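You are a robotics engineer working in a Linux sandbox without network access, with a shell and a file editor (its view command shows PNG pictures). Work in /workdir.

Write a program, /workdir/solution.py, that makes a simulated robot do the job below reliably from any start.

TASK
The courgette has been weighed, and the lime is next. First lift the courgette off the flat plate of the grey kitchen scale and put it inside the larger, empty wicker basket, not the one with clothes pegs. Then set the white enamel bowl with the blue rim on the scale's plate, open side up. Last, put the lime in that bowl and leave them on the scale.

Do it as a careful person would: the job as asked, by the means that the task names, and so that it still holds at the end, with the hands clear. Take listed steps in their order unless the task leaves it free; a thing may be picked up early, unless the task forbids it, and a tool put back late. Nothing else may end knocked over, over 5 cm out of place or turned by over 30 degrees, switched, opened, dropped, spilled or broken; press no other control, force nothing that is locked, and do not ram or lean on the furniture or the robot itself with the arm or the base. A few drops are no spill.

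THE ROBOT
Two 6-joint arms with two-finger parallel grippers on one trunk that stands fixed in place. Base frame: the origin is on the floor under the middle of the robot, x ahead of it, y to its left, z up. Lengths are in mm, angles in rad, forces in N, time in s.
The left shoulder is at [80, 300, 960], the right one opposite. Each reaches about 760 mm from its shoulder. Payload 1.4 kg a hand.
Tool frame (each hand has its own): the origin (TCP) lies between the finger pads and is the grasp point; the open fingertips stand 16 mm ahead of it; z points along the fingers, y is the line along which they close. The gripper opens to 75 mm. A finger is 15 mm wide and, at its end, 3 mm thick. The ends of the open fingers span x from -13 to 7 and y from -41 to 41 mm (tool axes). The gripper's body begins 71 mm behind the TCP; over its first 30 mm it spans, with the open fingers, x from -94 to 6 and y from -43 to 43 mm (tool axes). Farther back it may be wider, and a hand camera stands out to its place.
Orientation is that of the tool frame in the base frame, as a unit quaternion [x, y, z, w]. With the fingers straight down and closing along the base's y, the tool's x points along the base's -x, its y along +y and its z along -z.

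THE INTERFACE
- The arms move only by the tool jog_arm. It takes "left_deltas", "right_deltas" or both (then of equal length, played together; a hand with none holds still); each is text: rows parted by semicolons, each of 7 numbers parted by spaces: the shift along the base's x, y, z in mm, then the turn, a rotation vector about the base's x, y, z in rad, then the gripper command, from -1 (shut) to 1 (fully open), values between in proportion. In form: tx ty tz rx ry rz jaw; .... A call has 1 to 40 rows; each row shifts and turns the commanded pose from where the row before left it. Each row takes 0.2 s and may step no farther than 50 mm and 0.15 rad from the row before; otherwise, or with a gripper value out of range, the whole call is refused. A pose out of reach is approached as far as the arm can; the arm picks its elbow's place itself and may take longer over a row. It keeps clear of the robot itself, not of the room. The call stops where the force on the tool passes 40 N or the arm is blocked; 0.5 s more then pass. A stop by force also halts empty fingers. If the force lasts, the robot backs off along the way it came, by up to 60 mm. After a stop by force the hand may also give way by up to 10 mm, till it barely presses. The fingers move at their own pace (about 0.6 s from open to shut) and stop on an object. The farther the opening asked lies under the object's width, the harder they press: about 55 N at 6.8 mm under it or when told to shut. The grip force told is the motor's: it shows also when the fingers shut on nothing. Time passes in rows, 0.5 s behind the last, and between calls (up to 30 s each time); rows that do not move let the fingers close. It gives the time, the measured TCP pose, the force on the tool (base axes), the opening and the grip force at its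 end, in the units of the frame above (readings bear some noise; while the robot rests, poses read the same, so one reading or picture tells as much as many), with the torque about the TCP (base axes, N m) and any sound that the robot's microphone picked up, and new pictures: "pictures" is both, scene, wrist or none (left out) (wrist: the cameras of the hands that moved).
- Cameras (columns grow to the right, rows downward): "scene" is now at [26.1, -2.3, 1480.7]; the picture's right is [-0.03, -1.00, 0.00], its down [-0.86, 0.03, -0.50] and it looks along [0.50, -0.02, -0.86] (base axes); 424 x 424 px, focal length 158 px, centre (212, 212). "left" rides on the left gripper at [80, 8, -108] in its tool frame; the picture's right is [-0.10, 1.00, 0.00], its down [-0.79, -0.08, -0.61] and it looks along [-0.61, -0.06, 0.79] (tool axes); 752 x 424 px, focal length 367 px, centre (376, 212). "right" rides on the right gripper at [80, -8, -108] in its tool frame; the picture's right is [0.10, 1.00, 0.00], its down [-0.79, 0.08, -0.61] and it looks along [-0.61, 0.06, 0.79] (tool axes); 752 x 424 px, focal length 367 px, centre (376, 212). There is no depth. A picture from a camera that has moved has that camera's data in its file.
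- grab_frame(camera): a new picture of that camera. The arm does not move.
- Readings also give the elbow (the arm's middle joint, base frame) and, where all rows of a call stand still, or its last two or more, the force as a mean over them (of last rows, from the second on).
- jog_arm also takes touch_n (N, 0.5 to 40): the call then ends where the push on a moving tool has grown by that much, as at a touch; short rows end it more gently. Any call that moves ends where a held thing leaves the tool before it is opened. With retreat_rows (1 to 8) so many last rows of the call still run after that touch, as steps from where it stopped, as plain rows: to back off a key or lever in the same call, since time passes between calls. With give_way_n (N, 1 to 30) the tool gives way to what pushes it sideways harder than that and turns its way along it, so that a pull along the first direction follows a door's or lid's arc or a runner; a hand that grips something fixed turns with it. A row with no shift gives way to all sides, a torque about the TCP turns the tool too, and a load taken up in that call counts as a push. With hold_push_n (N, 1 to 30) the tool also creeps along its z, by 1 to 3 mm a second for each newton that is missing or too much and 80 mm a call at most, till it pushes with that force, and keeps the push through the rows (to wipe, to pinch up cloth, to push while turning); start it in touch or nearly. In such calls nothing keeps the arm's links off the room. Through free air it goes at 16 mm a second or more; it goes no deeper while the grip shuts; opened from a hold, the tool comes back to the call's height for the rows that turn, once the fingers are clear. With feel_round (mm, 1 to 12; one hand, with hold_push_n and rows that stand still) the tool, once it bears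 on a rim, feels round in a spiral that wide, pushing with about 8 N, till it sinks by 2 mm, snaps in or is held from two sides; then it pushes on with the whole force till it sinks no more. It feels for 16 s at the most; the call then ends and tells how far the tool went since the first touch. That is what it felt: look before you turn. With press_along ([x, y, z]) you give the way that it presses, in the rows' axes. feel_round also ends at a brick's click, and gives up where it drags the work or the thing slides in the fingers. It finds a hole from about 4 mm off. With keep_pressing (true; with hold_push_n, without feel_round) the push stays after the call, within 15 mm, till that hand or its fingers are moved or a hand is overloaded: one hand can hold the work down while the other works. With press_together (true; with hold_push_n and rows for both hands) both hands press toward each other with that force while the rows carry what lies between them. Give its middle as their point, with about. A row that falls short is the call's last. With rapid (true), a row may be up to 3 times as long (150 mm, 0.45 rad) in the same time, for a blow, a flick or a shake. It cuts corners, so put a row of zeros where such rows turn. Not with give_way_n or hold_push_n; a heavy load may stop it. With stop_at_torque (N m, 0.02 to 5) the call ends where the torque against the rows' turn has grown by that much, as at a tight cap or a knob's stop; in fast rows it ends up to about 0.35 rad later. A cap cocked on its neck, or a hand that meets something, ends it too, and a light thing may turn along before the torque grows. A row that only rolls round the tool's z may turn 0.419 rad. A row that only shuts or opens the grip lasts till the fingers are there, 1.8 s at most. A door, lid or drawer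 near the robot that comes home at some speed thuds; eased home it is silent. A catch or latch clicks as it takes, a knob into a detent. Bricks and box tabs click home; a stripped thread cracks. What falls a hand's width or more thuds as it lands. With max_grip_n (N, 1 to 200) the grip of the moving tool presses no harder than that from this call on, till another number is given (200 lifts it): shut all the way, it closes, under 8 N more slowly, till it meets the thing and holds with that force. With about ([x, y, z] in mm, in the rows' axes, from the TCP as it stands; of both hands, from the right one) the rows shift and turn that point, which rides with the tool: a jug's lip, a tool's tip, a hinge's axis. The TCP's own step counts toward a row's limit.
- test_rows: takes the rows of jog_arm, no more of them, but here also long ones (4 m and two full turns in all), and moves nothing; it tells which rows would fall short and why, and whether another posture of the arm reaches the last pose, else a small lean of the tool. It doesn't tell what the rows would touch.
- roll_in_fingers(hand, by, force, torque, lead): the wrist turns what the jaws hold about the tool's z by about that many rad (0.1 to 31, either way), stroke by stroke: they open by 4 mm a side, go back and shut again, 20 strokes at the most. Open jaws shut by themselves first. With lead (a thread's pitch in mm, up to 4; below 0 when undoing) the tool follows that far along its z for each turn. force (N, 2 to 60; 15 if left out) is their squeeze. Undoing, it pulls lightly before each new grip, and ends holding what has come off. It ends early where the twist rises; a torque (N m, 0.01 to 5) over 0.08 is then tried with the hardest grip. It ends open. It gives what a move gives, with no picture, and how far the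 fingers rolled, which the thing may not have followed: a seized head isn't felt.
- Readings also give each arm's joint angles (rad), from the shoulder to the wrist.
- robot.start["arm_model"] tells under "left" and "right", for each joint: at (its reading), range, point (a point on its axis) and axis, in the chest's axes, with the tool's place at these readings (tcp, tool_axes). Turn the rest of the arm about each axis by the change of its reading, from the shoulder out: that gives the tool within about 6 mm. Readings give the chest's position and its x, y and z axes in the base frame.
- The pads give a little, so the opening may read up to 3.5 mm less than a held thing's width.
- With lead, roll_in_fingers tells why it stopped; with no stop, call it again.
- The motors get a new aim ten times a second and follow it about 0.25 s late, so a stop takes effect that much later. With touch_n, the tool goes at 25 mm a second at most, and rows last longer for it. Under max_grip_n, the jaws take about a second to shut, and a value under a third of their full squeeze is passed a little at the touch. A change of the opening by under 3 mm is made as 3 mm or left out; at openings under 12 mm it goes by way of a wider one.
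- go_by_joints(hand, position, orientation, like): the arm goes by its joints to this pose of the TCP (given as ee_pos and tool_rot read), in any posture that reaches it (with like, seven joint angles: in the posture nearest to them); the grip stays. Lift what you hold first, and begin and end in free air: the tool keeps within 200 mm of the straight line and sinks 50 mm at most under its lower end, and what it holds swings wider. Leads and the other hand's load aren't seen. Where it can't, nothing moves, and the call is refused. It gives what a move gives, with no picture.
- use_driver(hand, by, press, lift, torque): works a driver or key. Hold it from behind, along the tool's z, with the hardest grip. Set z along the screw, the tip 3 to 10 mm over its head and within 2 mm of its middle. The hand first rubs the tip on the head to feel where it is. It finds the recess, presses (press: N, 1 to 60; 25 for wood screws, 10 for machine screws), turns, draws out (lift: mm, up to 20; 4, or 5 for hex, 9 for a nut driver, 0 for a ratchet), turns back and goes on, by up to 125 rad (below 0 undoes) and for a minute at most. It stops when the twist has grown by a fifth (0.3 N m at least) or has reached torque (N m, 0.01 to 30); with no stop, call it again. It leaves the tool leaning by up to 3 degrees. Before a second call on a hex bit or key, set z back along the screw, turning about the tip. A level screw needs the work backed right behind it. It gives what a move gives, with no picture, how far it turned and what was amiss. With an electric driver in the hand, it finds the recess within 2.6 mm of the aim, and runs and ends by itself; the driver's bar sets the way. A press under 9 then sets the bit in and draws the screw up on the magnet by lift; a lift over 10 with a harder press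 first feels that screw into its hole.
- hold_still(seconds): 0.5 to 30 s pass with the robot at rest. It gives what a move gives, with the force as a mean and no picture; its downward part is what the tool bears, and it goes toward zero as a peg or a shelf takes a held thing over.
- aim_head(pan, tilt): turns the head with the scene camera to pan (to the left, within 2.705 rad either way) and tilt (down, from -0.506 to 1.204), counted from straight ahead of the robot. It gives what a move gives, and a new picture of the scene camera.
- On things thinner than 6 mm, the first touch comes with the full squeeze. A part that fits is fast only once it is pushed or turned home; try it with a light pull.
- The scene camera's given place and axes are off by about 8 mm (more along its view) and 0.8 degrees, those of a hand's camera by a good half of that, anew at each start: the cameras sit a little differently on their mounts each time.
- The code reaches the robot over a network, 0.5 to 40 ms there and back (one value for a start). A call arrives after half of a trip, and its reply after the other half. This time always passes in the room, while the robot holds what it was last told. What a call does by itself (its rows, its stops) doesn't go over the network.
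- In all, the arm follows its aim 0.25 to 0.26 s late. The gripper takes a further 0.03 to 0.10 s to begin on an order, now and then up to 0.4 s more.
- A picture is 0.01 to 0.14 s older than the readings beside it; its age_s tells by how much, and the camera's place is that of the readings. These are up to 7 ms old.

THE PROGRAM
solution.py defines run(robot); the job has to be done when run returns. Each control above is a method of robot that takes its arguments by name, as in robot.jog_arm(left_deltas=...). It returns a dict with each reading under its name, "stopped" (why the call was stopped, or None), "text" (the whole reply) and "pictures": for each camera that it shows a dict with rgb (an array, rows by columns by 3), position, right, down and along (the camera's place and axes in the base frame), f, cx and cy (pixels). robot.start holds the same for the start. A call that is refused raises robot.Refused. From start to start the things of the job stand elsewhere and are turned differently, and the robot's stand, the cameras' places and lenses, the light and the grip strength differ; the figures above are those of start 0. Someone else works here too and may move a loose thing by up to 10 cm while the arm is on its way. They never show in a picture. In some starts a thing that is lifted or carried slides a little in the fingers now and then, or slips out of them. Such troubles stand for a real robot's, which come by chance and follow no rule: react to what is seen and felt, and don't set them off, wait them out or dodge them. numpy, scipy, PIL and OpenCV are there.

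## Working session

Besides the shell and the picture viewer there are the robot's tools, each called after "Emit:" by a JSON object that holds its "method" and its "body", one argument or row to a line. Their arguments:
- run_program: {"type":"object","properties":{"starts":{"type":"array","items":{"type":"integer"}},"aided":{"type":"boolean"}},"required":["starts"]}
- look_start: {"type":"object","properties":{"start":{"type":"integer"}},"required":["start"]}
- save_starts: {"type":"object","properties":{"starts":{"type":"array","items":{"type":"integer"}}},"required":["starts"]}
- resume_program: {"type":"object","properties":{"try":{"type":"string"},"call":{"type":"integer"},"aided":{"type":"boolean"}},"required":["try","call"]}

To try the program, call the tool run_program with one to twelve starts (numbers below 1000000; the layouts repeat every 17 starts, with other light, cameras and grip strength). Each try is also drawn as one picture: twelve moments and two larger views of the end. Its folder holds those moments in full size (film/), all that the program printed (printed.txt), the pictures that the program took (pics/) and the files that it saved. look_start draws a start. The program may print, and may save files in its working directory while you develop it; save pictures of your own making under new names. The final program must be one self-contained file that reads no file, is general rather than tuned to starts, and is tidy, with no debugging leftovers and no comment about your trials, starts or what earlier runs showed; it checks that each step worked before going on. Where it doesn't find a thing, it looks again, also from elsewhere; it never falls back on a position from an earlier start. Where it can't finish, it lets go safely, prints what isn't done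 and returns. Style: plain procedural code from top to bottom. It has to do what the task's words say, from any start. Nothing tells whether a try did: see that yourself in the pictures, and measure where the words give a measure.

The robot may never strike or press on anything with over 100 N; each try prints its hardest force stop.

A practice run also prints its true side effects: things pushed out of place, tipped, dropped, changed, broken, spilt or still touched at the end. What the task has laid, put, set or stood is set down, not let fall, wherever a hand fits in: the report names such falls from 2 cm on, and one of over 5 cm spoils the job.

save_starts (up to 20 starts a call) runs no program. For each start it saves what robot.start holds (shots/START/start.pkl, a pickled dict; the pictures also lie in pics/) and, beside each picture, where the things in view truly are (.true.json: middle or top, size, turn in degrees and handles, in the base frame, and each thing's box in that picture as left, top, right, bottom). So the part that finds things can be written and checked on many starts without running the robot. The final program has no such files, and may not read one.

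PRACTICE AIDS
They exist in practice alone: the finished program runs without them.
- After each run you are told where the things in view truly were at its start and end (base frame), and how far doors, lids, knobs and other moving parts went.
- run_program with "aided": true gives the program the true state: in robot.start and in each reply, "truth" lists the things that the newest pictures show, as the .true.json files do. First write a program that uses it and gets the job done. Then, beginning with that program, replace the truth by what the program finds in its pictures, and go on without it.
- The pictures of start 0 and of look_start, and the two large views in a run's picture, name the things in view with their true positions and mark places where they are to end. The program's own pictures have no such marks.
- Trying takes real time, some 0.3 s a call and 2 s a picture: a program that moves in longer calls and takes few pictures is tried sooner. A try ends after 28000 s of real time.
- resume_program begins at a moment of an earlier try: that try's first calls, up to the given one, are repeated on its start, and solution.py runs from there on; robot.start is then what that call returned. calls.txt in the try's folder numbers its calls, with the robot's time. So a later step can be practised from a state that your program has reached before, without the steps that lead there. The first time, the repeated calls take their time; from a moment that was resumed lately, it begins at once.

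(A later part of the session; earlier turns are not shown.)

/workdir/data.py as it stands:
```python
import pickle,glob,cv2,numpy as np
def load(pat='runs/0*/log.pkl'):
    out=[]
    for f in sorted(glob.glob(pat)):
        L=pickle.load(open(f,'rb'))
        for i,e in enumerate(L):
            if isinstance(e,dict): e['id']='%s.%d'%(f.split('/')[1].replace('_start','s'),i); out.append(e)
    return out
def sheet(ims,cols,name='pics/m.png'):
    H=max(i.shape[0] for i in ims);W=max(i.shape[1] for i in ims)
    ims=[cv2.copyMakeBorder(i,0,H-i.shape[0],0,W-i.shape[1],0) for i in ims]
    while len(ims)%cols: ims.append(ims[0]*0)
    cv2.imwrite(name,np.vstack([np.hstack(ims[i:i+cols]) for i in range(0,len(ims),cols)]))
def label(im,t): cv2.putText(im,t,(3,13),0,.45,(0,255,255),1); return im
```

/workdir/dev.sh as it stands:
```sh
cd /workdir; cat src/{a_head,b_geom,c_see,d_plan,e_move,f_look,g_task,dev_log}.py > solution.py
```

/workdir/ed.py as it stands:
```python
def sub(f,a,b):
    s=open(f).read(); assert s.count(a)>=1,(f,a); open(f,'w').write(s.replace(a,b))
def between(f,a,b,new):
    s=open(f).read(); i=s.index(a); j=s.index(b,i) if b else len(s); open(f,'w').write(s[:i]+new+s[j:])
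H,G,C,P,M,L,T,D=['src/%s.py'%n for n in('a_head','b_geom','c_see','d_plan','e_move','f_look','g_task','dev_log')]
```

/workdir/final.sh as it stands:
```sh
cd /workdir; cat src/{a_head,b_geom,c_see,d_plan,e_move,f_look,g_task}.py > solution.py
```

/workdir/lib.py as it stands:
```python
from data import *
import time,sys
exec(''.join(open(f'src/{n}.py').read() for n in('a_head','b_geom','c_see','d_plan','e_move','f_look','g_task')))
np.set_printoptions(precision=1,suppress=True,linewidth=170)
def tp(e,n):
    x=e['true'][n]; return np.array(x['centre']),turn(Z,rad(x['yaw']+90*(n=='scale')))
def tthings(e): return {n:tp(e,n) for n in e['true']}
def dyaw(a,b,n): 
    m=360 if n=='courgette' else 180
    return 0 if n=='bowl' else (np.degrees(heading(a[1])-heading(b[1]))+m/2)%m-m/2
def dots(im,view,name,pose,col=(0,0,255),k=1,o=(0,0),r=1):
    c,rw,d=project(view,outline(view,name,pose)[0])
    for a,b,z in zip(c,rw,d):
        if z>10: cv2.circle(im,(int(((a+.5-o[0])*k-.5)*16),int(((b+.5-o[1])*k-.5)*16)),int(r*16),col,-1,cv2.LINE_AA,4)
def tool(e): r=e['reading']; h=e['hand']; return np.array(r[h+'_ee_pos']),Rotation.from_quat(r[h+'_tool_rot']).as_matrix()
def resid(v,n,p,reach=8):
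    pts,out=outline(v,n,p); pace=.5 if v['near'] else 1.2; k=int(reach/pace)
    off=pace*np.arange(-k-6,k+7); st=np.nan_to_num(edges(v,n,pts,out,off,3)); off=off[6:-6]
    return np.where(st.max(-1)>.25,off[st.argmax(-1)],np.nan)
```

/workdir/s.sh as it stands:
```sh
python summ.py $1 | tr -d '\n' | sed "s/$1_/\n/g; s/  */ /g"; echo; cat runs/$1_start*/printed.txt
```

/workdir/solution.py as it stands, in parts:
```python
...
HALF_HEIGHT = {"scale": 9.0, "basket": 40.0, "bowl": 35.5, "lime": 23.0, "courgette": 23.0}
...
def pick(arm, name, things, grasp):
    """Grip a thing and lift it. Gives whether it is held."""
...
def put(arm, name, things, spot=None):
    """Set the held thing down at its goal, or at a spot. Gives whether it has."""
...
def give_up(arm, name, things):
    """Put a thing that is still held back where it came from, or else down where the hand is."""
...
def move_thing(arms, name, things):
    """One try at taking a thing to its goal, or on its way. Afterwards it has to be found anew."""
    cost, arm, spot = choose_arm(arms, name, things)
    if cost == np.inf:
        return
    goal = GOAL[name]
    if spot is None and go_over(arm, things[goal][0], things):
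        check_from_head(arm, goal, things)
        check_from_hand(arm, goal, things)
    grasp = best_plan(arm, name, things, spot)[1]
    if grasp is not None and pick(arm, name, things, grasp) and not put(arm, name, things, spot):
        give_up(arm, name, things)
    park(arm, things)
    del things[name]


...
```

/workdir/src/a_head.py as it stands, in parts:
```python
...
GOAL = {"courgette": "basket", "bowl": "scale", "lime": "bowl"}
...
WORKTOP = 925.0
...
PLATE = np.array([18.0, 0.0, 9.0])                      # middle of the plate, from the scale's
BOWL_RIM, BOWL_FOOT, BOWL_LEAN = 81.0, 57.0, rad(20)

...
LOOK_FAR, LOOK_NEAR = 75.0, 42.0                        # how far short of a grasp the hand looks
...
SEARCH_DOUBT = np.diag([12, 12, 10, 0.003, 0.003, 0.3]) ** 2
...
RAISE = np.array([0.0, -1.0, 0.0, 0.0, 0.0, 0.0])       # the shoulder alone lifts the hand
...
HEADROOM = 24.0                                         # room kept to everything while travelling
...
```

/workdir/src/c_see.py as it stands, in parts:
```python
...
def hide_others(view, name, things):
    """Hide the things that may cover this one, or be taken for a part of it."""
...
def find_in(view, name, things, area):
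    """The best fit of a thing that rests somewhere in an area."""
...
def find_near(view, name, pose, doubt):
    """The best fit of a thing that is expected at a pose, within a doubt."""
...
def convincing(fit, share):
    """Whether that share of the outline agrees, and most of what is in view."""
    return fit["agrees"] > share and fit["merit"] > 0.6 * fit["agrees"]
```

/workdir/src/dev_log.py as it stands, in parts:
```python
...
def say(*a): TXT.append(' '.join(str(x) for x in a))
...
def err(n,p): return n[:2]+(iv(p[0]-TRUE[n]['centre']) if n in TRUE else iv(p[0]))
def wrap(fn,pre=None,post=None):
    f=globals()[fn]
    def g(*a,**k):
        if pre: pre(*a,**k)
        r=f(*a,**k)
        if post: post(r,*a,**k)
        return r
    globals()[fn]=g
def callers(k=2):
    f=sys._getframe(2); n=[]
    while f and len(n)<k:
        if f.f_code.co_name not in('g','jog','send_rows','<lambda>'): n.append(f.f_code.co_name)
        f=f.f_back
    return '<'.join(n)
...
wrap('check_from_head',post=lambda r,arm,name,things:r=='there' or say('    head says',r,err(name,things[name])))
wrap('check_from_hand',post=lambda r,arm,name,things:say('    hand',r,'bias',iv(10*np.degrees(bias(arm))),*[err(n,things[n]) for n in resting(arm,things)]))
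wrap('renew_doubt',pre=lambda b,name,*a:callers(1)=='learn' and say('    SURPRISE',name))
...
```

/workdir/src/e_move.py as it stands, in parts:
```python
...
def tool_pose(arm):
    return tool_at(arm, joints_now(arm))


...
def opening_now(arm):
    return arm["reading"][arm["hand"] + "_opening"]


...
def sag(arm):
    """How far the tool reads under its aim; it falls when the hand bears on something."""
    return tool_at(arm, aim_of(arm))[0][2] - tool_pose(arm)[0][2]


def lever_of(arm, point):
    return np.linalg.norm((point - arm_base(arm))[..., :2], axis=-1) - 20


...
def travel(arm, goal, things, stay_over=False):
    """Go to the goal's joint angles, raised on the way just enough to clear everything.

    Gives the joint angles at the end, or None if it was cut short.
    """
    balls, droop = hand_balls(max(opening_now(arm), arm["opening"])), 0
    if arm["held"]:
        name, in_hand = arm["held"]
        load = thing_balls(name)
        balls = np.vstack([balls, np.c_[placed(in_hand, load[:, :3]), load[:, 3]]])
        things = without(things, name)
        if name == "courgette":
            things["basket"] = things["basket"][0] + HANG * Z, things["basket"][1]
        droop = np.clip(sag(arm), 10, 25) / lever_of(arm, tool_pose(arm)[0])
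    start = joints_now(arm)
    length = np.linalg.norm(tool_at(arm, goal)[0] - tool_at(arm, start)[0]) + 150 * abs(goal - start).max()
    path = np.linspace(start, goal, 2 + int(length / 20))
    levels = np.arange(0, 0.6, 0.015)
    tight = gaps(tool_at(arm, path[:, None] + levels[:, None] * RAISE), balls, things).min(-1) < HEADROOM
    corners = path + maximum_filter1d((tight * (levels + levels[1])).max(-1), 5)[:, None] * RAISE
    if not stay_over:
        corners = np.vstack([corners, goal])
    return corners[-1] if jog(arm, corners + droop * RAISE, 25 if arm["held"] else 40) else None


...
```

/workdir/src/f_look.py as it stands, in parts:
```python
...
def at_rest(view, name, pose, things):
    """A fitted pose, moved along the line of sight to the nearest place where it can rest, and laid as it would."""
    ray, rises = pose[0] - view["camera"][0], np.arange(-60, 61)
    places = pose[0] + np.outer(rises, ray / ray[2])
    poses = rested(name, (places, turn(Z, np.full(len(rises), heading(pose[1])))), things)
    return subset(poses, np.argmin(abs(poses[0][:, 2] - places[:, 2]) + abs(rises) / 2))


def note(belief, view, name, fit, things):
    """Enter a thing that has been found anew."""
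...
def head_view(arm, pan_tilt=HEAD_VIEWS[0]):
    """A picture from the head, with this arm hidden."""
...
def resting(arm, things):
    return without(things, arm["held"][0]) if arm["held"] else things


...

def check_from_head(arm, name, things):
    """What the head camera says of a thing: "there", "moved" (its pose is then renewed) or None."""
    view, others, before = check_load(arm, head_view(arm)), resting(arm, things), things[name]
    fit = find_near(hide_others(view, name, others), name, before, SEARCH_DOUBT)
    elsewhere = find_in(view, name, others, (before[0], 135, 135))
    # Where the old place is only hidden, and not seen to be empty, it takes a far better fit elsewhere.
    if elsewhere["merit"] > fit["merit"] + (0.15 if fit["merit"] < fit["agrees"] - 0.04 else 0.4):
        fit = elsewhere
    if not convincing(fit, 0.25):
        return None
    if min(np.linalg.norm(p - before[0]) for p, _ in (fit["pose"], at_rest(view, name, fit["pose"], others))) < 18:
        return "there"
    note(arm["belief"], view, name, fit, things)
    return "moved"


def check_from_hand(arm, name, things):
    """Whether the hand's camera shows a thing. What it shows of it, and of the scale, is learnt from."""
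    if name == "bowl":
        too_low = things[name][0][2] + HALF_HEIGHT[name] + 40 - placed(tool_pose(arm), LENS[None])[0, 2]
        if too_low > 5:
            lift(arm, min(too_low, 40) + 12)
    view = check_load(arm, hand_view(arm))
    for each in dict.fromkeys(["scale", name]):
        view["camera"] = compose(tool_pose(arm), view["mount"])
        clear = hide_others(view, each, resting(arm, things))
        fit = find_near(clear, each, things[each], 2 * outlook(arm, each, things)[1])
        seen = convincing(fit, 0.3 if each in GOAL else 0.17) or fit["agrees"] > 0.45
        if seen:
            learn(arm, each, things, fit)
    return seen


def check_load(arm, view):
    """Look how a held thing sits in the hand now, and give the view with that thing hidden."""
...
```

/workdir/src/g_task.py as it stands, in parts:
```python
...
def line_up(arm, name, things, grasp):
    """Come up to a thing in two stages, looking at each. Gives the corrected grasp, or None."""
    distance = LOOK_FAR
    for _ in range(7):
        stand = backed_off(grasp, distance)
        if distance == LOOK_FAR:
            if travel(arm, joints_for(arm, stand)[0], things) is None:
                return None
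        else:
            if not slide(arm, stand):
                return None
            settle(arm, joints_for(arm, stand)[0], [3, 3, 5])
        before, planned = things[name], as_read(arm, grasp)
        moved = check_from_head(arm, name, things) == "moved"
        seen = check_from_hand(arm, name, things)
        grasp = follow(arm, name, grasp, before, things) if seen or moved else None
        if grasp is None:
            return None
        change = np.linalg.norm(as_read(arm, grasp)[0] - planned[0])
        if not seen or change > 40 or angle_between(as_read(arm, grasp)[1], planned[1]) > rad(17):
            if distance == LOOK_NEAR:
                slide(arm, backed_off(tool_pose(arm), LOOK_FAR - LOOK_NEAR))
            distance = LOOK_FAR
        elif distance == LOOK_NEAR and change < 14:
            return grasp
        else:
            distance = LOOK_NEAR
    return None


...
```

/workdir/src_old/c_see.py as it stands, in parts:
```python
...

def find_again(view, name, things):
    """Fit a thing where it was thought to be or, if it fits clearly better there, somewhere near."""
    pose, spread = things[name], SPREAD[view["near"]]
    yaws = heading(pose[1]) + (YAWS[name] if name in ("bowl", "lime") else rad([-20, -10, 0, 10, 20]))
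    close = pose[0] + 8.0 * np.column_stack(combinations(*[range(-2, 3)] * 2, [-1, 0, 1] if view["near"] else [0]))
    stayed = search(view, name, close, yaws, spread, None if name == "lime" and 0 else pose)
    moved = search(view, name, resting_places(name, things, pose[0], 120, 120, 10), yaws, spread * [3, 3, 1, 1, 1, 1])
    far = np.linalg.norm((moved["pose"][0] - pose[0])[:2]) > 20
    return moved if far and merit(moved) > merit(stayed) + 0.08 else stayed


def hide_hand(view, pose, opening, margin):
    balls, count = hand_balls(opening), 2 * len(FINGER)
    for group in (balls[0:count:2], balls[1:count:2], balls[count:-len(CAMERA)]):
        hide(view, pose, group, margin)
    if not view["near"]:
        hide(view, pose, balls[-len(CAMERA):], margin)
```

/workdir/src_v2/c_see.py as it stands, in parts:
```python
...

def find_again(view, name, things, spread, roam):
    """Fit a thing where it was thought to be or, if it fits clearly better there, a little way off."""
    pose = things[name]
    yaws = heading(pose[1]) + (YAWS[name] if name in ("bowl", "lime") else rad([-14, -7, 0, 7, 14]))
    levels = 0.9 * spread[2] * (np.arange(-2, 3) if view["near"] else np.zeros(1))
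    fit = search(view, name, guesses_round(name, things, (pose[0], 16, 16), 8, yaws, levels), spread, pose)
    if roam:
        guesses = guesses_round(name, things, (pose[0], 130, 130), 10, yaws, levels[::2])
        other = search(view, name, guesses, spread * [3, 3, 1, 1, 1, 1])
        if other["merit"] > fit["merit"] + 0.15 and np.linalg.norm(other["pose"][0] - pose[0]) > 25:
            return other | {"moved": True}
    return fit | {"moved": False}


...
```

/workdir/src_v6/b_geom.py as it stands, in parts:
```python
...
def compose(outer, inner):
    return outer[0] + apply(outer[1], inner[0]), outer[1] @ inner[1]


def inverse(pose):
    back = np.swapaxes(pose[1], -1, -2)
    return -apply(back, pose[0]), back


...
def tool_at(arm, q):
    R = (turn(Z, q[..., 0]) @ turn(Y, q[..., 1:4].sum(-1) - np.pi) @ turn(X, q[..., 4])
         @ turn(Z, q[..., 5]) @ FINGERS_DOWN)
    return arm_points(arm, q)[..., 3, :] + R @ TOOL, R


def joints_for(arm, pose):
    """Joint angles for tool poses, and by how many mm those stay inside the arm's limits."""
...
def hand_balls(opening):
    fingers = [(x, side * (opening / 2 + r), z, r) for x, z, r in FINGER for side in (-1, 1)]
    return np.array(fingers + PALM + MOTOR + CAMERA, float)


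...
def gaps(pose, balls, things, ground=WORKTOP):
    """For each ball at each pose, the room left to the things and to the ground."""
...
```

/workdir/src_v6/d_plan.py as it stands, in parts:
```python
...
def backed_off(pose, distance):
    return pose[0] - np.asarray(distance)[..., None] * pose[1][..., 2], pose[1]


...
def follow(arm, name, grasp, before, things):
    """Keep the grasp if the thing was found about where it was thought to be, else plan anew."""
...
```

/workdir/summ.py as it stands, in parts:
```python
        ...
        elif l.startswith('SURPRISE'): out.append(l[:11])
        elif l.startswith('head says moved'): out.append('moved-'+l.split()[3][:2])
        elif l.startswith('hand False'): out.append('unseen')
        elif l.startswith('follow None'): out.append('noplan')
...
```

Emit:
{"method": "run_program", "body": {
  "starts": [3006,3023,3040,3011],
  "aided": true
}}

```text
start 3006: the program ran to its end; ended at 287 s after 159 calls; force stops 0; side effects: none; picture: runs/026_start3006/film.png
truly, at the start (base frame, mm): courgette middle [600.0, -95.0, 966.0], turned -90.0 degrees; mending basket middle [566.0, -341.0, 965.0], turned -7.0 degrees; enamel bowl middle [562.0, 330.0, 961.0], turned -168.0 degrees; kitchen scale pan top [608.0, -95.0, 943.0], turned -90.0 degrees; lime middle [638.0, 85.0, 948.0], turned 24.0 degrees; kitchen scale middle [590.0, -95.0, 934.0], turned -90.0 degrees; rechargeable cell middle [561.0, 591.0, 932.0], turned -96.0 degrees; rechargeable cell middle [611.0, 591.0, 932.0], turned -89.0 degrees
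truly, at the end (base frame, mm): courgette middle [614.0, -383.0, 954.0], turned -154.0 degrees; mending basket middle [609.0, -372.0, 965.0], turned -7.0 degrees; enamel bowl middle [613.0, -94.0, 979.0], turned -157.0 degrees; kitchen scale pan top [608.0, -95.0, 943.0], turned -90.0 degrees; lime middle [636.0, -92.0, 970.0], turned 27.0 degrees; rechargeable cell middle [561.0, 591.0, 932.0], turned -96.0 degrees
truly, parts that move: peg leg cl turns from 0 (shut) to 17 (open) degrees: -0 at the start, -0 to -0 on the way, -0 at the end; peg leg co turns from 0 (shut) to 17 (open) degrees: -0 at the start, -0 to -0 on the way, -0 at the end; pegs drawer slides from 0 (shut) to 460 (open) mm: 0.2 at the start, 0.2 to 0.2 on the way, 0.2 at the end; kitchen scale tare button slides from 0 (shut) to 2 (open) mm: -0 at the start, -0 to -0 on the way, -0 at the end; peg leg ck turns from 0 (shut) to 17 (open) degrees: -0 at the start, -0 to -0 on the way, -0 at the end; peg leg cn turns from 0 (shut) to 17 (open) degrees: -0 at the start, -0 to -0 on the way, -0 at the end; moisture meter switch turns from 0 (shut) to 36 (open) degrees: -0 at the start, -0 to -0 on the way, -0 at the end; cells drawer slides from 0 (shut) to 460 (open) mm: 0 at the start, 0 to 0 on the way, 0 at the end

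start 3023: the program ran to its end; ended at 193 s after 103 calls; force stops 0; side effects: none; picture: runs/026_start3023/film.png
truly, at the start (base frame, mm): courgette middle [600.0, -95.0, 966.0], turned -90.0 degrees; mending basket middle [566.0, -341.0, 965.0], turned -7.0 degrees; enamel bowl middle [562.0, 330.0, 961.0], turned -168.0 degrees; kitchen scale pan top [608.0, -95.0, 943.0], turned -90.0 degrees; lime middle [638.0, 85.0, 948.0], turned 24.0 degrees; kitchen scale middle [590.0, -95.0, 934.0], turned -90.0 degrees; rechargeable cell middle [561.0, 591.0, 932.0], turned -96.0 degrees; rechargeable cell middle [611.0, 591.0, 932.0], turned -89.0 degrees
truly, at the end (base frame, mm): courgette middle [563.0, -342.0, 956.0], turned -156.0 degrees; mending basket middle [566.0, -341.0, 965.0], turned -7.0 degrees; enamel bowl middle [595.0, -90.0, 979.0], turned -179.0 degrees; kitchen scale pan top [608.0, -95.0, 943.0], turned -90.0 degrees; lime middle [610.0, -100.0, 970.0], turned -25.0 degrees; rechargeable cell middle [561.0, 591.0, 932.0], turned -96.0 degrees
truly, parts that move: pegs drawer slides from 0 (shut) to 460 (open) mm: 0.2 at the start, 0.2 to 0.2 on the way, 0.2 at the end; peg leg cn turns from 0 (shut) to 17 (open) degrees: -0 at the start, -0 to -0 on the way, -0 at the end; peg leg ck turns from 0 (shut) to 17 (open) degrees: -0 at the start, -0 to -0 on the way, -0 at the end; peg leg cl turns from 0 (shut) to 17 (open) degrees: -0 at the start, -0 to -0 on the way, -0 at the end; kitchen scale tare button slides from 0 (shut) to 2 (open) mm: -0 at the start, -0 to -0 on the way, -0 at the end; moisture meter switch turns from 0 (shut) to 36 (open) degrees: -0 at the start, -0 to -0 on the way, -0 at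 the end; peg leg co turns from 0 (shut) to 17 (open) degrees: -0 at the start, -0 to -0 on the way, -0 at the end; cells drawer slides from 0 (shut) to 460 (open) mm: 0 at the start, 0 to 0 on the way, 0 at the end

start 3040: the program ran to its end; ended at 198 s after 102 calls; force stops 0; side effects: none; picture: runs/026_start3040/film.png
truly, at the start (base frame, mm): courgette middle [600.0, -95.0, 966.0], turned -90.0 degrees; mending basket middle [566.0, -341.0, 965.0], turned -7.0 degrees; enamel bowl middle [562.0, 330.0, 961.0], turned -168.0 degrees; kitchen scale pan top [608.0, -95.0, 943.0], turned -90.0 degrees; lime middle [638.0, 85.0, 948.0], turned 24.0 degrees; kitchen scale middle [590.0, -95.0, 934.0], turned -90.0 degrees; rechargeable cell middle [611.0, 591.0, 932.0], turned -89.0 degrees
truly, at the end (base frame, mm): courgette middle [562.0, -338.0, 954.0], turned -162.0 degrees; mending basket middle [566.0, -341.0, 965.0], turned -7.0 degrees; enamel bowl middle [596.0, -87.0, 979.0], turned -171.0 degrees; kitchen scale pan top [608.0, -95.0, 943.0], turned -90.0 degrees; lime middle [605.0, -95.0, 970.0], turned -8.0 degrees; rechargeable cell middle [561.0, 591.0, 932.0], turned -96.0 degrees
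truly, parts that move: pegs drawer slides from 0 (shut) to 460 (open) mm: 0.2 at the start, 0.2 to 0.2 on the way, 0.2 at the end; peg leg ck turns from 0 (shut) to 17 (open) degrees: -0 at the start, -0 to -0 on the way, -0 at the end; peg leg cn turns from 0 (shut) to 17 (open) degrees: -0 at the start, -0 to -0 on the way, -0 at the end; peg leg cl turns from 0 (shut) to 17 (open) degrees: -0 at the start, -0 to -0 on the way, -0 at the end; kitchen scale tare button slides from 0 (shut) to 2 (open) mm: -0 at the start, -0 to -0 on the way, -0 at the end; peg leg co turns from 0 (shut) to 17 (open) degrees: -0 at the start, -0 to -0 on the way, -0 at the end; moisture meter switch turns from 0 (shut) to 36 (open) degrees: -0 at the start, -0 to -0 on the way, -0 at the end; cells drawer slides from 0 (shut) to 460 (open) mm: 0 at the start, 0 to 0 on the way, 0 at the end

start 3011: the program ran to its end; ended at 208 s after 103 calls; force stops 0; side effects: none; picture: runs/026_start3011/film.png
truly, at the start (base frame, mm): courgette middle [650.0, 43.0, 966.0], turned -90.0 degrees; mending basket middle [635.0, -298.0, 965.0], turned 30.0 degrees; enamel bowl middle [676.0, 450.0, 961.0], turned 3.0 degrees; kitchen scale pan top [658.0, 43.0, 943.0], turned -90.0 degrees; lime middle [546.0, 179.0, 948.0], turned -113.0 degrees; kitchen scale middle [640.0, 43.0, 934.0], turned -90.0 degrees; card laundry ticket middle [810.0, 360.0, 925.0], turned -90.0 degrees; cells drawer middle [817.0, 345.0, 772.0], slid to 0.0 (shut 0.0, open 460.0)
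truly, at the end (base frame, mm): courgette middle [646.0, -305.0, 956.0], turned -116.0 degrees; mending basket middle [635.0, -298.0, 965.0], turned 30.0 degrees; enamel bowl middle [658.0, 32.0, 979.0], turned -53.0 degrees; kitchen scale pan top [658.0, 43.0, 943.0], turned -90.0 degrees; lime middle [672.0, 17.0, 970.0], turned 160.0 degrees
truly, parts that move: cells drawer slides from 0 (shut) to 460 (open) mm: 0 at the start, 0 to 0 on the way, 0 at the end; pegs drawer slides from 0 (shut) to 460 (open) mm: 0.2 at the start, 0.2 to 0.2 on the way, 0.2 at the end; peg leg ck turns from 0 (shut) to 17 (open) degrees: -0 at the start, -0 to -0 on the way, -0 at the end; peg leg cn turns from 0 (shut) to 17 (open) degrees: -0 at the start, -0 to -0 on the way, -0 at the end; peg leg cl turns from 0 (shut) to 17 (open) degrees: -0 at the start, -0 to -0 on the way, -0 at the end; peg leg co turns from 0 (shut) to 17 (open) degrees: -0 at the start, -0 to -0 on the way, -0 at the end; kitchen scale tare button slides from 0 (shut) to 2 (open) mm: -0 at the start, -0 to -0 on the way, -0 at the end; pods drawer slides from 0 (shut) to 460 (open) mm: 0 at the start, 0 to 0 on the way, 0 at the end
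```

```bash
cd /workdir && bash s.sh 026
```

```text
start3006 co: op41.1 moved-ba unseen low-3 e[-3 -3 8] z959 t5 rel L[12 -1 0]0.70 bo: op5.8 slid25/9 STOP(travel the held thing left t) rel bo: op7.8 low5 e[-6 -8 5] z987 t10 rel li: 54.2 left RELAY [536 58 948] op43.5 slid4/14 low-1 e[-12 -7 -2] z949 t25 rel li: op44.5 low-12 e[-13 -9 -4] z971 t23 rel
start3011 co: op40.3 unseen low6 e[-8 -1 8] z966 t10 rel L[4 6 -2]0.50 bo: op5.7 low4 e[-4 6 2] z985 t7 rel li: op45.5 slid2/13 low-2 e[-5 1 -3] z980 t34 rel
start3023 co: op40.5 unseen low4 e[-3 3 2] z955 t16 rel L[1 2 -2]0.64 bo: op6.2 low5 e[-11 -6 6] z987 t10 rel li: op44.4 unseen low0 e[-10 1 -2] z988 t13 rel
start3040 co: op41.2 slid3/30 unseen low8 e[-1 8 12] z957 t11 rel L[11 10 0]0.67 bo: op7.8 low3 e[-8 -2 4] z991 t14 rel li: op46.5 low0 e[-7 0 -3] z989 t15 rel
```

```bash
cd /workdir && grep "grip\|lower to\|lowered" runs/026_start3040/log.txt | head -7 | cut -c1-150; echo; sed -n '/=== move bowl/,/SURVEY/p' runs/026_start3006/log.txt | grep -A8 "set_fingers<pick" | head -12 | cut -c1-160
```

```text
    grip co[-8 11 3] y-90 t1 dip1 in hand [6 0 -1] was [6 0 -1] turned 0 mer co[586 -99 976] y-89 t0
    grip co[-4 5 10] y-147 t41 dip-41 in hand [6 0 2] was [6 0 -1] turned 30 mer co[535 -333 1114] y-151 t31
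    grip co[-4 5 10] y-147 t41 dip-41 in hand [6 0 2] was [6 0 2] turned 0 mer co[535 -333 1114] y-151 t31
  lower to [564 -327 964] tilt 21 lean -10 slant  19 thing at [559 -330 960] held err co[-3 7 11]
  lowered 8 held err co[-1 8 12] co[566 -339 957] y-159 t11 ba[566 -341 965] y-7 t0
    grip bo[-4 -6 3] y0 t2 dip1 in hand [-9 -65 35] was [-5 -60 39] turned 3 mer 0.47 0.45 bo[553 337 987] y-160 t4
    grip bo[-6 -1 7] y-12 t10 dip9 in hand [-10 -66 35] was [-9 -65 35] turned 1 mer 0.48 0.48 bo[591 -82 1007] y-172 t11

113.8 l set_fingers<pick 3 [492 313 975] lag [1 1 3] op 5.8 30 bo[564 341 962] y-158 t2 
116.0 l lift<pick 6 [483 312 1004] lag [-5 0 -12] op 3.7 28 bo[557 342 965] y-154 t5 
    grip bo[-3 -8 5] y1 t6 dip-6 in hand [-20 -53 59] was [-9 -62 38] turned 9 mer -0.12 0.58 bo[557 342 965] y-154 t5
118.8 l travel<hover 20 [542 150 1072] lag [0 0 0] op 0.0 39 bo[591 201 961] y-156 t0 STOP stopped in row 10 (left hand): the held thing left the tool; the comm
120.1 l set_fingers<let_go 3 [542 151 1072] lag [0 1 0] op 29.9 0 bo[591 201 961] y-156 t0 
121.5 l slide<let_go 4 [530 155 1096] lag [2 0 -8] op 29.9 0 bo[591 201 961] y-156 t0 
125.7 l travel<park 18 [155 627 1090] lag [4 2 1] op 29.9 0 bo[591 201 961] y-156 t0 
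SURVEY ba[-3 -5 0] bo[4 -4 0] sc[-2 -7 0] co[12 1 0] li[3 -5 0]
=== move bowl
--
158.0 l set_fingers<pick 3 [518 204 976] lag [-2 2 4] op 7.8 37 bo[594 203 962] y-153 t2 
159.9 l lift<pick 7 [510 206 998] lag [-6 4 -20] op 7.8 38 bo[586 206 983] y-152 t2 
```

```bash
cd /workdir && python - <<'E'
from lib import *
R=[]
for e in load('runs/0[12][34567]*/log.pkl'):
    if e.get('who')=='pick' and e['arm']['held'] and e['arm']['held'][0]=='bowl':
        fs=[f for f in e['fits'] if f['who']=='check_grip']
        if len(fs)<2: continue
        arm=dict(e['arm'],reading=e['reading']); firm,loose=fs[0]['fit'],fs[1]['fit']
        fit=loose if loose["merit"] > max(firm["merit"] + 0.06, 0.38) else firm
        z=inverse(compose(inverse(tool_pose(arm)),fit['pose']))[0][2]-35.5
        R.append((round(z),e['id'],opening_now(arm)))
R.sort(); print(len(R),[r[0] for r in R]); print(R[-8:])
E
```

```text
82 [-30, -28, -27, -27, -26, -26, -26, -26, -26, -25, -25, -25, -25, -25, -24, -24, -24, -24, -24, -24, -24, -24, -24, -24, -24, -23, -23, -23, -23, -23, -23, -23, -23, -23, -22, -22, -22, -22, -22, -22, -22, -22, -22, -22, -22, -22, -21, -21, -21, -21, -21, -21, -21, -21, -21, -21, -20, -20, -20, -20, -20, -20, -20, -20, -20, -20, -20, -20, -19, -19, -19, -19, -19, -19, -18, -18, -18, -18, -17, -13, -8, -8]
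[(-18, '014s106.25', 7.2), (-18, '017s2008.18', 2.7), (-18, '017s2010.17', 8.5), (-18, '024s3017.36', 6.8), (-17, '014s106.17', 7.2), (-13, '014s108.15', 6.0), (-8, '015s114.17', 5.6), (-8, '026s3006.20', 3.7)]
```

```bash
cd /workdir && python - <<'E'
from ed import *
sub(T,'''    if grasp is not None and pick(arm, name, things, grasp) and not put(arm, name, things, spot):
        give_up(arm, name, things)
''','''    if grasp is not None and pick(arm, name, things, grasp):
        # A bowl that has slid down to its rim in the fingers is not carried off.
        loose = name == "bowl" and inverse(arm["held"][1])[0][2] > HALF_HEIGHT[name] - 11
        if loose or not put(arm, name, things, spot):
            give_up(arm, name, things)
''')
E
bash dev.sh; cp -r src src_v7; grep -n "set_fingers\|lift\|grab\|jog" runs/026_start3006/calls.txt | sed -n '1,3p' | cut -c1-200; grep -n " 11[0-9]\.[0-9]" runs/026_start3006/calls.txt | cut -c1-120; bash final.sh; awk 'length>116' solution.py; python -m pyflakes solution.py 2>&1 | head; wc solution.py; bash dev.sh
```

```text
1:1 1.8 s jog_arm
2:2 2.9 s jog_arm
3:3 5.9 s jog_arm
58:58 110.8 s jog_arm
59:59 113.8 s jog_arm
60:60 116.0 s jog_arm
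61:61 116.1 s grab_frame
62:62 118.8 s jog_arm
python3.13: No module named pyflakes
 1286  8043 60979 solution.py
```

```bash
cd /workdir && bash dev.sh && sed -i 's/> HALF_HEIGHT\[name\] - 11/> next(ONCE)/' solution.py && cat >> solution.py <<'E'

ONCE=iter([-99]+[24.5]*20)
E
```

```text
(no output)
```

Emit:
{"method": "run_program", "body": {
  "starts": [3005,3011],
  "aided": true
}}

```text
start 3005: the program ran to its end; ended at 266 s after 148 calls; force stops 0; side effects: none; picture: runs/027_start3005/film.png
truly, at the start (base frame, mm): courgette middle [600.0, 21.0, 966.0], turned -90.0 degrees; mending basket middle [584.0, -340.0, 965.0], turned -54.0 degrees; enamel bowl middle [600.0, 353.0, 961.0], turned -87.0 degrees; kitchen scale pan top [608.0, 21.0, 943.0], turned -90.0 degrees; lime middle [574.0, 178.0, 948.0], turned -51.0 degrees; kitchen scale middle [590.0, 21.0, 934.0], turned -90.0 degrees; card laundry ticket middle [760.0, 310.0, 925.0], turned -90.0 degrees; cells drawer middle [767.0, 295.0, 772.0], slid to 0.0 (shut 0.0, open 460.0); card laundry ticket middle [820.0, 310.0, 925.0], turned -95.0 degrees
truly, at the end (base frame, mm): courgette middle [594.0, -345.0, 954.0], turned -83.0 degrees; mending basket middle [584.0, -340.0, 965.0], turned -54.0 degrees; enamel bowl middle [600.0, 19.0, 979.0], turned -99.0 degrees; kitchen scale pan top [608.0, 21.0, 943.0], turned -90.0 degrees; lime middle [631.0, 10.0, 970.0], turned -60.0 degrees
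truly, parts that move: cells drawer slides from 0 (shut) to 460 (open) mm: 0 at the start, 0 to 0 on the way, 0 at the end; pegs drawer slides from 0 (shut) to 460 (open) mm: 0.2 at the start, 0.2 to 0.2 on the way, 0.2 at the end; kitchen scale tare button slides from 0 (shut) to 2 (open) mm: -0 at the start, -0 to -0 on the way, -0 at the end; peg leg ck turns from 0 (shut) to 17 (open) degrees: -0 at the start, -0 to -0 on the way, -0 at the end; peg leg cn turns from 0 (shut) to 17 (open) degrees: -0 at the start, -0 to -0 on the way, -0 at the end; peg leg cl turns from 0 (shut) to 17 (open) degrees: -0 at the start, -0 to -0 on the way, -0 at the end; peg leg co turns from 0 (shut) to 17 (open) degrees: -0 at the start, -0 to -0 on the way, -0 at the end; button press ram slides from 0 (shut) to 64 (open) mm: 0 at the start, 0 to 0 on the way, 0 at the end

start 3011: the program ran to its end; ended at 291 s after 155 calls; force stops 0; side effects: mending basket was pushed out of place; picture: runs/027_start3011/film.png
truly, at the start (base frame, mm): courgette middle [650.0, 43.0, 966.0], turned -90.0 degrees; mending basket middle [635.0, -298.0, 965.0], turned 30.0 degrees; enamel bowl middle [676.0, 450.0, 961.0], turned 3.0 degrees; kitchen scale pan top [658.0, 43.0, 943.0], turned -90.0 degrees; lime middle [546.0, 179.0, 948.0], turned -113.0 degrees; kitchen scale middle [640.0, 43.0, 934.0], turned -90.0 degrees; card laundry ticket middle [810.0, 360.0, 925.0], turned -90.0 degrees; cells drawer middle [817.0, 345.0, 772.0], slid to 0.0 (shut 0.0, open 460.0)
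truly, at the end (base frame, mm): courgette middle [648.0, -176.0, 960.0], turned -124.0 degrees; mending basket middle [641.0, -168.0, 965.0], turned 20.0 degrees; enamel bowl middle [650.0, 44.0, 979.0], turned -25.0 degrees; kitchen scale pan top [658.0, 43.0, 943.0], turned -90.0 degrees; lime middle [665.0, 28.0, 970.0], turned 155.0 degrees
truly, parts that move: cells drawer slides from 0 (shut) to 460 (open) mm: 0 at the start, 0 to 0 on the way, 0 at the end; pegs drawer slides from 0 (shut) to 460 (open) mm: 0.2 at the start, 0.2 to 0.2 on the way, 0.2 at the end; peg leg ck turns from 0 (shut) to 17 (open) degrees: -0 at the start, -0 to -0 on the way, -0 at the end; peg leg cn turns from 0 (shut) to 17 (open) degrees: -0 at the start, -0 to -0 on the way, -0 at the end; peg leg cl turns from 0 (shut) to 17 (open) degrees: -0 at the start, -0 to -0 on the way, -0 at the end; peg leg co turns from 0 (shut) to 17 (open) degrees: -0 at the start, -0 to -0 on the way, -0 at the end; kitchen scale tare button slides from 0 (shut) to 2 (open) mm: -0 at the start, -0 to -0 on the way, -0 at the end; pods drawer slides from 0 (shut) to 460 (open) mm: 0 at the start, 0 to 0 on the way, 0 at the end
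```

```bash
cd /workdir && bash dev.sh; bash s.sh 027
```

```text
start3005 co: op42.6 STOP(travel the held thing left t) rel co: op41.4 low10 e[-9 -2 1] z974 t13 rel L[-6 19 0]0.70 bo: op2.7 low2 e[7 -9 2] z962 t2 rel bo: op2.7 low0 e[3 -6 0] z982 t4 rel li: op44.2 low-6 e[-2 -4 -3] z975 t21 rel
start3011 co: op39.5 slid8/30 moved-ba slid17/10 low8 e[-3 -1 1] z960 t15 rel L[5 0 -6]0.67 bo: op2.6 low7 e[-7 6 4] z965 t5 rel bo: op5.7 STOP(travel the held thing left t) rel bo: op7.0 low2 e[-6 -3 1] z984 t6 rel li: op45.8 low-7 e[-4 3 -6] z977 t34 rel
```

```bash
cd /workdir && sed -n '/=== move courgette/,/SURVEY/p' runs/027_start3011/log.txt | grep -v "near hand sc\|true co" | cut -c1-165 | sed -n '3,48p'; python show.py 027s3011.7 027s3011.8 027s3011.9 027s3011.10
```

```text
  plan right courgette 47.5 [637 15 969] tilt 59 lean -27 slant  55
  plan right courgette 18.2 [549 -107 948] tilt 30 lean   0 slant  30
  plan left courgette 28.5 [639 46 968] tilt 54 lean  24 slant  50
  plan left courgette inf
  plan right courgette 17.4 [561 -127 948] tilt 26 lean   6 slant  25
  plan left courgette 30.6 [639 46 968] tilt 54 lean  24 slant  50
  plan left courgette inf
  plan right courgette 18.3 [589 -107 948] tilt 35 lean   6 slant  35
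  plan left courgette 35.7 [640 58 968] tilt 54 lean  24 slant  50
  plan left courgette inf
  plan right courgette 18.7 [589 -127 948] tilt 36 lean   9 slant  35
  plan left courgette 37.0 [639 59 970] tilt 51 lean  27 slant  45
  plan left courgette inf
  CHOSE 47.5 right 
 33.5 r travel<go_over 16 [552 -271 1114] lag [-1 -2 0] op 74.9 0 co[650 43 966] y-90 t0 
    near head ba[-16 -8 4] y29 t0 agr 0.60 mer 0.54
    near hand ba[7 9 10] y30 t2 agr 0.49 mer 0.45
    hand True bias [-6 0 6 10 -14 8] ba[-3 -5 0] bo[3 -5 0] sc[-4 -5 0] co[-2 -1 0] li[0 -5 0]
  plan right courgette 51.5 [644 21 969] tilt 59 lean -27 slant  55
 41.6 r travel<line_up 27 [608 -36 1016] lag [1 -4 9] op 74.9 0 co[650 43 966] y-90 t0 
    near head co[-1 -2 0] y-91 t0 agr 0.54 mer 0.53
    near hand co[-1 11 -3] y-91 t1 agr 0.65 mer 0.54
    hand True bias [-1 -4 4 13 -19 6] ba[-19 -97 0] bo[6 -6 0] sc[-1 -7 0] co[-1 0 -1] li[2 -5 0]
  follow [646 21 968] tilt 59 lean -27 slant  55
 44.9 r slide<line_up 5 [627 -14 989] lag [2 -9 9] op 74.9 0 co[650 43 966] y-90 t0 
 45.9 r settle<line_up 2 [628 -10 990] lag [4 -9 10] op 74.9 0 co[650 43 966] y-90 t0 
    near head co[1 -2 0] y-91 t0 agr 0.45 mer 0.44
    near hand co[0 18 -4] y-91 t0 agr 0.56 mer 0.34
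    hand True bias [-3 -6 4 15 -19 6] ba[-16 -106 0] bo[6 -5 0] sc[-1 -6 0] co[-1 2 -1] li[2 -5 0]
  follow [647 23 968] tilt 59 lean -27 slant  55
 49.4 r slide<pick 6 [651 25 982] lag [9 -9 25] op 74.9 0 co[650 43 966] y-90 t0 
 50.4 r pick<move_thing 2 [653 27 982] lag [9 -10 27] op 74.9 0 co[650 43 966] y-90 t0 
 53.9 r set_fingers<pick 3 [655 28 981] lag [11 -9 27] op 39.5 18 co[667 45 966] y-97 t1 
 56.3 r lift<pick 9 [640 28 986] lag [-1 -7 -37] op 39.3 18 co[651 46 966] y-98 t2 
    grip co[-3 -5 11] y-103 t6 dip-5 in hand [0 0 18] was [0 0 18] turned 0 mer co[651 46 966] y-98 t2
 60.8 r travel<hover 19 [580 -310 1135] lag [-2 1 -23] op 38.7 18 co[600 -297 1114] y-139 t39 
 61.7 r settle<hover 2 [585 -311 1138] lag [-5 1 -23] op 38.7 18 co[606 -299 1118] y-141 t39 
 62.7 r settle<hover 2 [587 -312 1129] lag [-4 1 -29] op 38.7 18 co[607 -299 1108] y-140 t39 
    grip co[-11 -17 7] y-149 t41 dip37 in hand [8 0 15] was [0 0 18] turned 30 mer co[607 -299 1108] y-140 t39
    near head ba[3 -134 13] y30 t0 agr 0.09 mer -0.25
    head says moved ba[-4 -4 0]
 67.5 r travel<hover 14 [575 -191 1147] lag [-8 -5 -20] op 38.5 18 co[596 -175 1129] y-125 t36 
 68.6 r settle<hover 3 [588 -183 1133] lag [-10 -4 -25] op 38.5 18 co[609 -167 1115] y-123 t36 
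 69.6 r settle<hover 2 [591 -184 1136] lag [-9 -4 -28] op 38.5 18 co[612 -166 1118] y-123 t36 
    grip co[-8 -16 7] y-129 t35 dip24 in hand [8 0 15] was [8 0 15] turned 0 mer co[612 -166 1118] y-123 t36
    near head ba[-8 -3 2] y22 t0 agr 0.62 mer 0.58
```

View /workdir/pics/m.png

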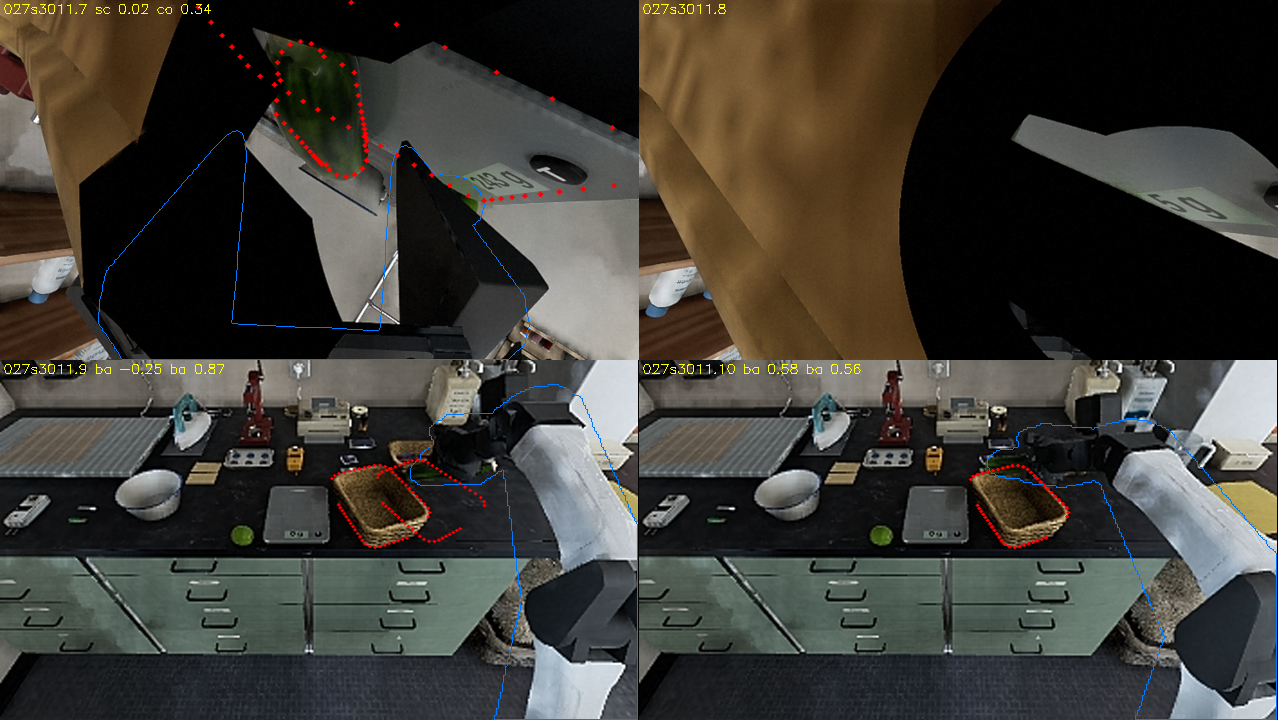

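```bash
cd /workdir && python - <<'E'
from lib import *
import glob
for f in sorted(glob.glob('runs/01[236]*/log.pkl')+glob.glob('runs/02[0567]*/log.pkl')):
    L=load(f); 
    for a,b in zip(L,L[1:]):
        for n in ('basket','bowl','lime','scale','courgette'):
            if n in a['true'] and n in b['true']:
                d=np.subtract(b['true'][n]['centre'],a['true'][n]['centre'])
                held=[x['arm']['held'][0] for x in (a,b) if x['arm']['held']]
                if np.linalg.norm(d[:2])>22 and n not in held and abs(d[2])<3 and not (n in GOAL and b['who']=='survey'):
                    tp_=lambda x:tool_pose(dict(x['arm'],reading=x['reading']))[0].round().astype(int)
                    print(b['id'],n,d[:2].round(),'yaw %.0f'%(b['true'][n]['yaw']-a['true'][n]['yaw']),'at',np.round(a['true'][n]['centre'][:2]),'t %.0f-%.0f'%(a['reading']['time'],b['reading']['time']),tp_(a),tp_(b),held)
E
```

```text
012s33.13 bowl [ -8. -57.] yaw -1 at [597. 398.] t 82-90 [ 548   95 1087] [ 513  404 1044] []
013s39.13 bowl [ 54. -54.] yaw 1 at [500. 366.] t 79-84 [ 489   20 1086] [ 398  385 1044] []
013s40.15 bowl [ 33. -54.] yaw 0 at [565. 230.] t 7-97 [ 151  624 1087] [ 480  226 1031] []
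013s41.3 basket [27. 73.] yaw 0 at [ 546. -450.] t 26-37 [ 494 -410 1124] [ 518 -136 1040] []
016s115.13 bowl [-47.  74.] yaw 1 at [600. 353.] t 90-99 [ 538   86 1084] [ 507  349 1042] []
020s2008.3 basket [ 24. -30.] yaw 0 at [ 635. -298.] t 27-31 [ 558 -321 1115] [ 612  -31 1013] []
026s3006.3 basket [ 40. -35.] yaw 0 at [ 566. -341.] t 28-33 [ 497 -358 1120] [ 578 -133 1030] []
027s3011.4 basket [15. 92.] yaw 1 at [ 635. -298.] t 34-42 [ 552 -271 1114] [ 608  -36 1016] []
027s3011.8 basket [-8. 40.] yaw -8 at [ 646. -197.] t 46-56 [628 -10 990] [640  28 986] ['courgette']
```

```bash
cd /workdir && python - <<'E'
from ed import *
between(L,'def check_from_head','def check_from_hand','''def find_again(belief, view, name, things):
    """What a view says of a known thing: "there", "moved" (with its new fit) or None."""
''')
between(L,'def find_again','def check_from_hand','''def find_again(view, name, things):
    """A convincing fit of a known thing, where it was or not far from there; else None."""
    fit = find_near(hide_others(view, name, things), name, things[name], SEARCH_DOUBT)
    elsewhere = find_in(view, name, things, (things[name][0], 135, 135))
    # Where the old place is only hidden, and not seen to be empty, it takes a far better fit elsewhere.
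    if elsewhere["merit"] > fit["merit"] + (0.15 if fit["merit"] < fit["agrees"] - 0.04 else 0.4):
        fit = elsewhere
    return fit if convincing(fit, 0.25) else None


def check_from_head(arm, name, things):
    """What the head camera says of a thing: "there", "moved" (its pose is then renewed) or None.

    The tall things near the hand are checked as well.
    """
    view, verdicts = check_load(arm, head_view(arm)), {}
    tall = [each for each in ("basket", "bowl") if each in resting(arm, things)
            and np.linalg.norm(things[each][0] - tool_pose(arm)[0]) < 450]
    for each in dict.fromkeys([*tall, name]):
        fit = find_again(view, each, resting(arm, things))
        if fit is not None:
            poses = fit["pose"], at_rest(view, each, fit["pose"], things)
            verdicts[each] = "there" if min(np.linalg.norm(p - things[each][0]) for p, _ in poses) < 18 else "moved"
            if verdicts[each] == "moved":
                note(arm["belief"], view, each, fit, things)
    return verdicts.get(name)


''')
sub(T,'''    """Come up to a thing in two stages, looking at each. Gives the corrected grasp, or None."""
    distance = LOOK_FAR
    for _ in range(7):
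''','''    """Come up to a thing in stages, looking at each. Gives the corrected grasp, or None."""
    if travel(arm, joints_for(arm, backed_off(grasp, LOOK_FAR))[0], things, stay_over=True) is None:
        return None
    before = things[name]
    check_from_head(arm, name, things)
    grasp, distance = follow(arm, name, grasp, before, things), LOOK_FAR
    if grasp is None:
        return None
    for _ in range(7):
''')
sub(M,'''    Gives the joint angles at the end, or None if it was cut short.
    """
    balls, droop = hand_balls(max(opening_now(arm), arm["opening"])), 0
''','''    An empty hand keeps above the height of the things, wherever they may be moved to meanwhile.
    Gives the joint angles at the end, or None if it was cut short.
    """
    balls, droop, ground = hand_balls(max(opening_now(arm), arm["opening"])), 0, WORKTOP + TALLEST
''')
sub(M,'''        droop = np.clip(sag(arm), 10, 25) / lever_of(arm, tool_pose(arm)[0])
''','''        droop, ground = np.clip(sag(arm), 10, 25) / lever_of(arm, tool_pose(arm)[0]), WORKTOP
''')
sub(M,'''    tight = gaps(tool_at(arm, path[:, None] + levels[:, None] * RAISE), balls, things).min(-1) < HEADROOM
''','''    raised = tool_at(arm, path[:, None] + levels[:, None] * RAISE)
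    tight = gaps(raised, balls, things, ground).min(-1) < HEADROOM
''')
sub(H,'''BOWL_RIM, BOWL_FOOT''','''TALLEST = 2 * max(HALF_HEIGHT.values())
BOWL_RIM, BOWL_FOOT''')
sub(D,"wrap('check_from_hand'","wrap('note',post=lambda r,b,v,name,fit,things:callers(1)=='check_from_head' and say('    NOTED',err(name,things[name]),'%.2f %.2f'%(fit['agrees'],fit['merit'])))\nwrap('check_from_hand'")
sub('summ.py',"elif l.startswith('head says moved'): out.append('moved-'+l.split()[3][:2])","elif l.startswith('head says moved'): out.append('moved-'+l.split()[3][:2])\n        elif l.startswith('NOTED'): out.append('N'+l[6:8])")
E
bash dev.sh; cat > t_nb.py <<'E'
from lib import *
import lib, copy
from multiprocessing import Pool
cv2.setNumThreads(1)
D=[e for e in load(sys.argv[1]) if e.get('who')=='check_from_head' and any(f['kind']=='any' for f in e['fits'])]
def one(i):
    e=D[i]; f=[f for f in e['fits'] if f['kind']=='any'][-1]; th=copy.deepcopy(f['args'][0]); old=dict(th)
    class Rb:
        def aim_head(s,**k): return {'pictures':{'scene':e['pic']}}
    arm=dict(copy.deepcopy(e['arm']),reading=e['reading'],robot=Rb())
    check_from_head(arm,f['name'],th)
    return [(e['id'],n[:2],'for',f['name'][:2],(th[n][0]-old[n][0]).round().astype(int).tolist(),(th[n][0]-tp(e,n)[0]).round().astype(int).tolist() if n in e['true'] else '') for n in th if n!=f['name'] and th[n] is not old[n]]
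with Pool(2) as P: R=P.map(one,range(len(D)))
print(len(D))
for r in R:
    for x in r: print(*x)
E
timeout 575 python t_nb.py 'runs/02[467]*/log.pkl'
```

```text
251
024s3014.3 ba for co [153, 11, 0] 
024s3017.5 ba for co [55, 36, 0] 
024s41230.3 ba for co [8, -46, 0] 
024s41230.5 ba for co [10, -45, 0] 
024s41232.5 ba for co [18, -19, 5] 
024s41233.3 ba for co [37, 11, 0] 
024s41233.5 ba for co [39, 11, 0] 
026s3006.43 ba for li [29, -3, 0] [23, -7, 0]
027s3011.6 ba for co [159, -45, 0] [144, -151, 0]
```

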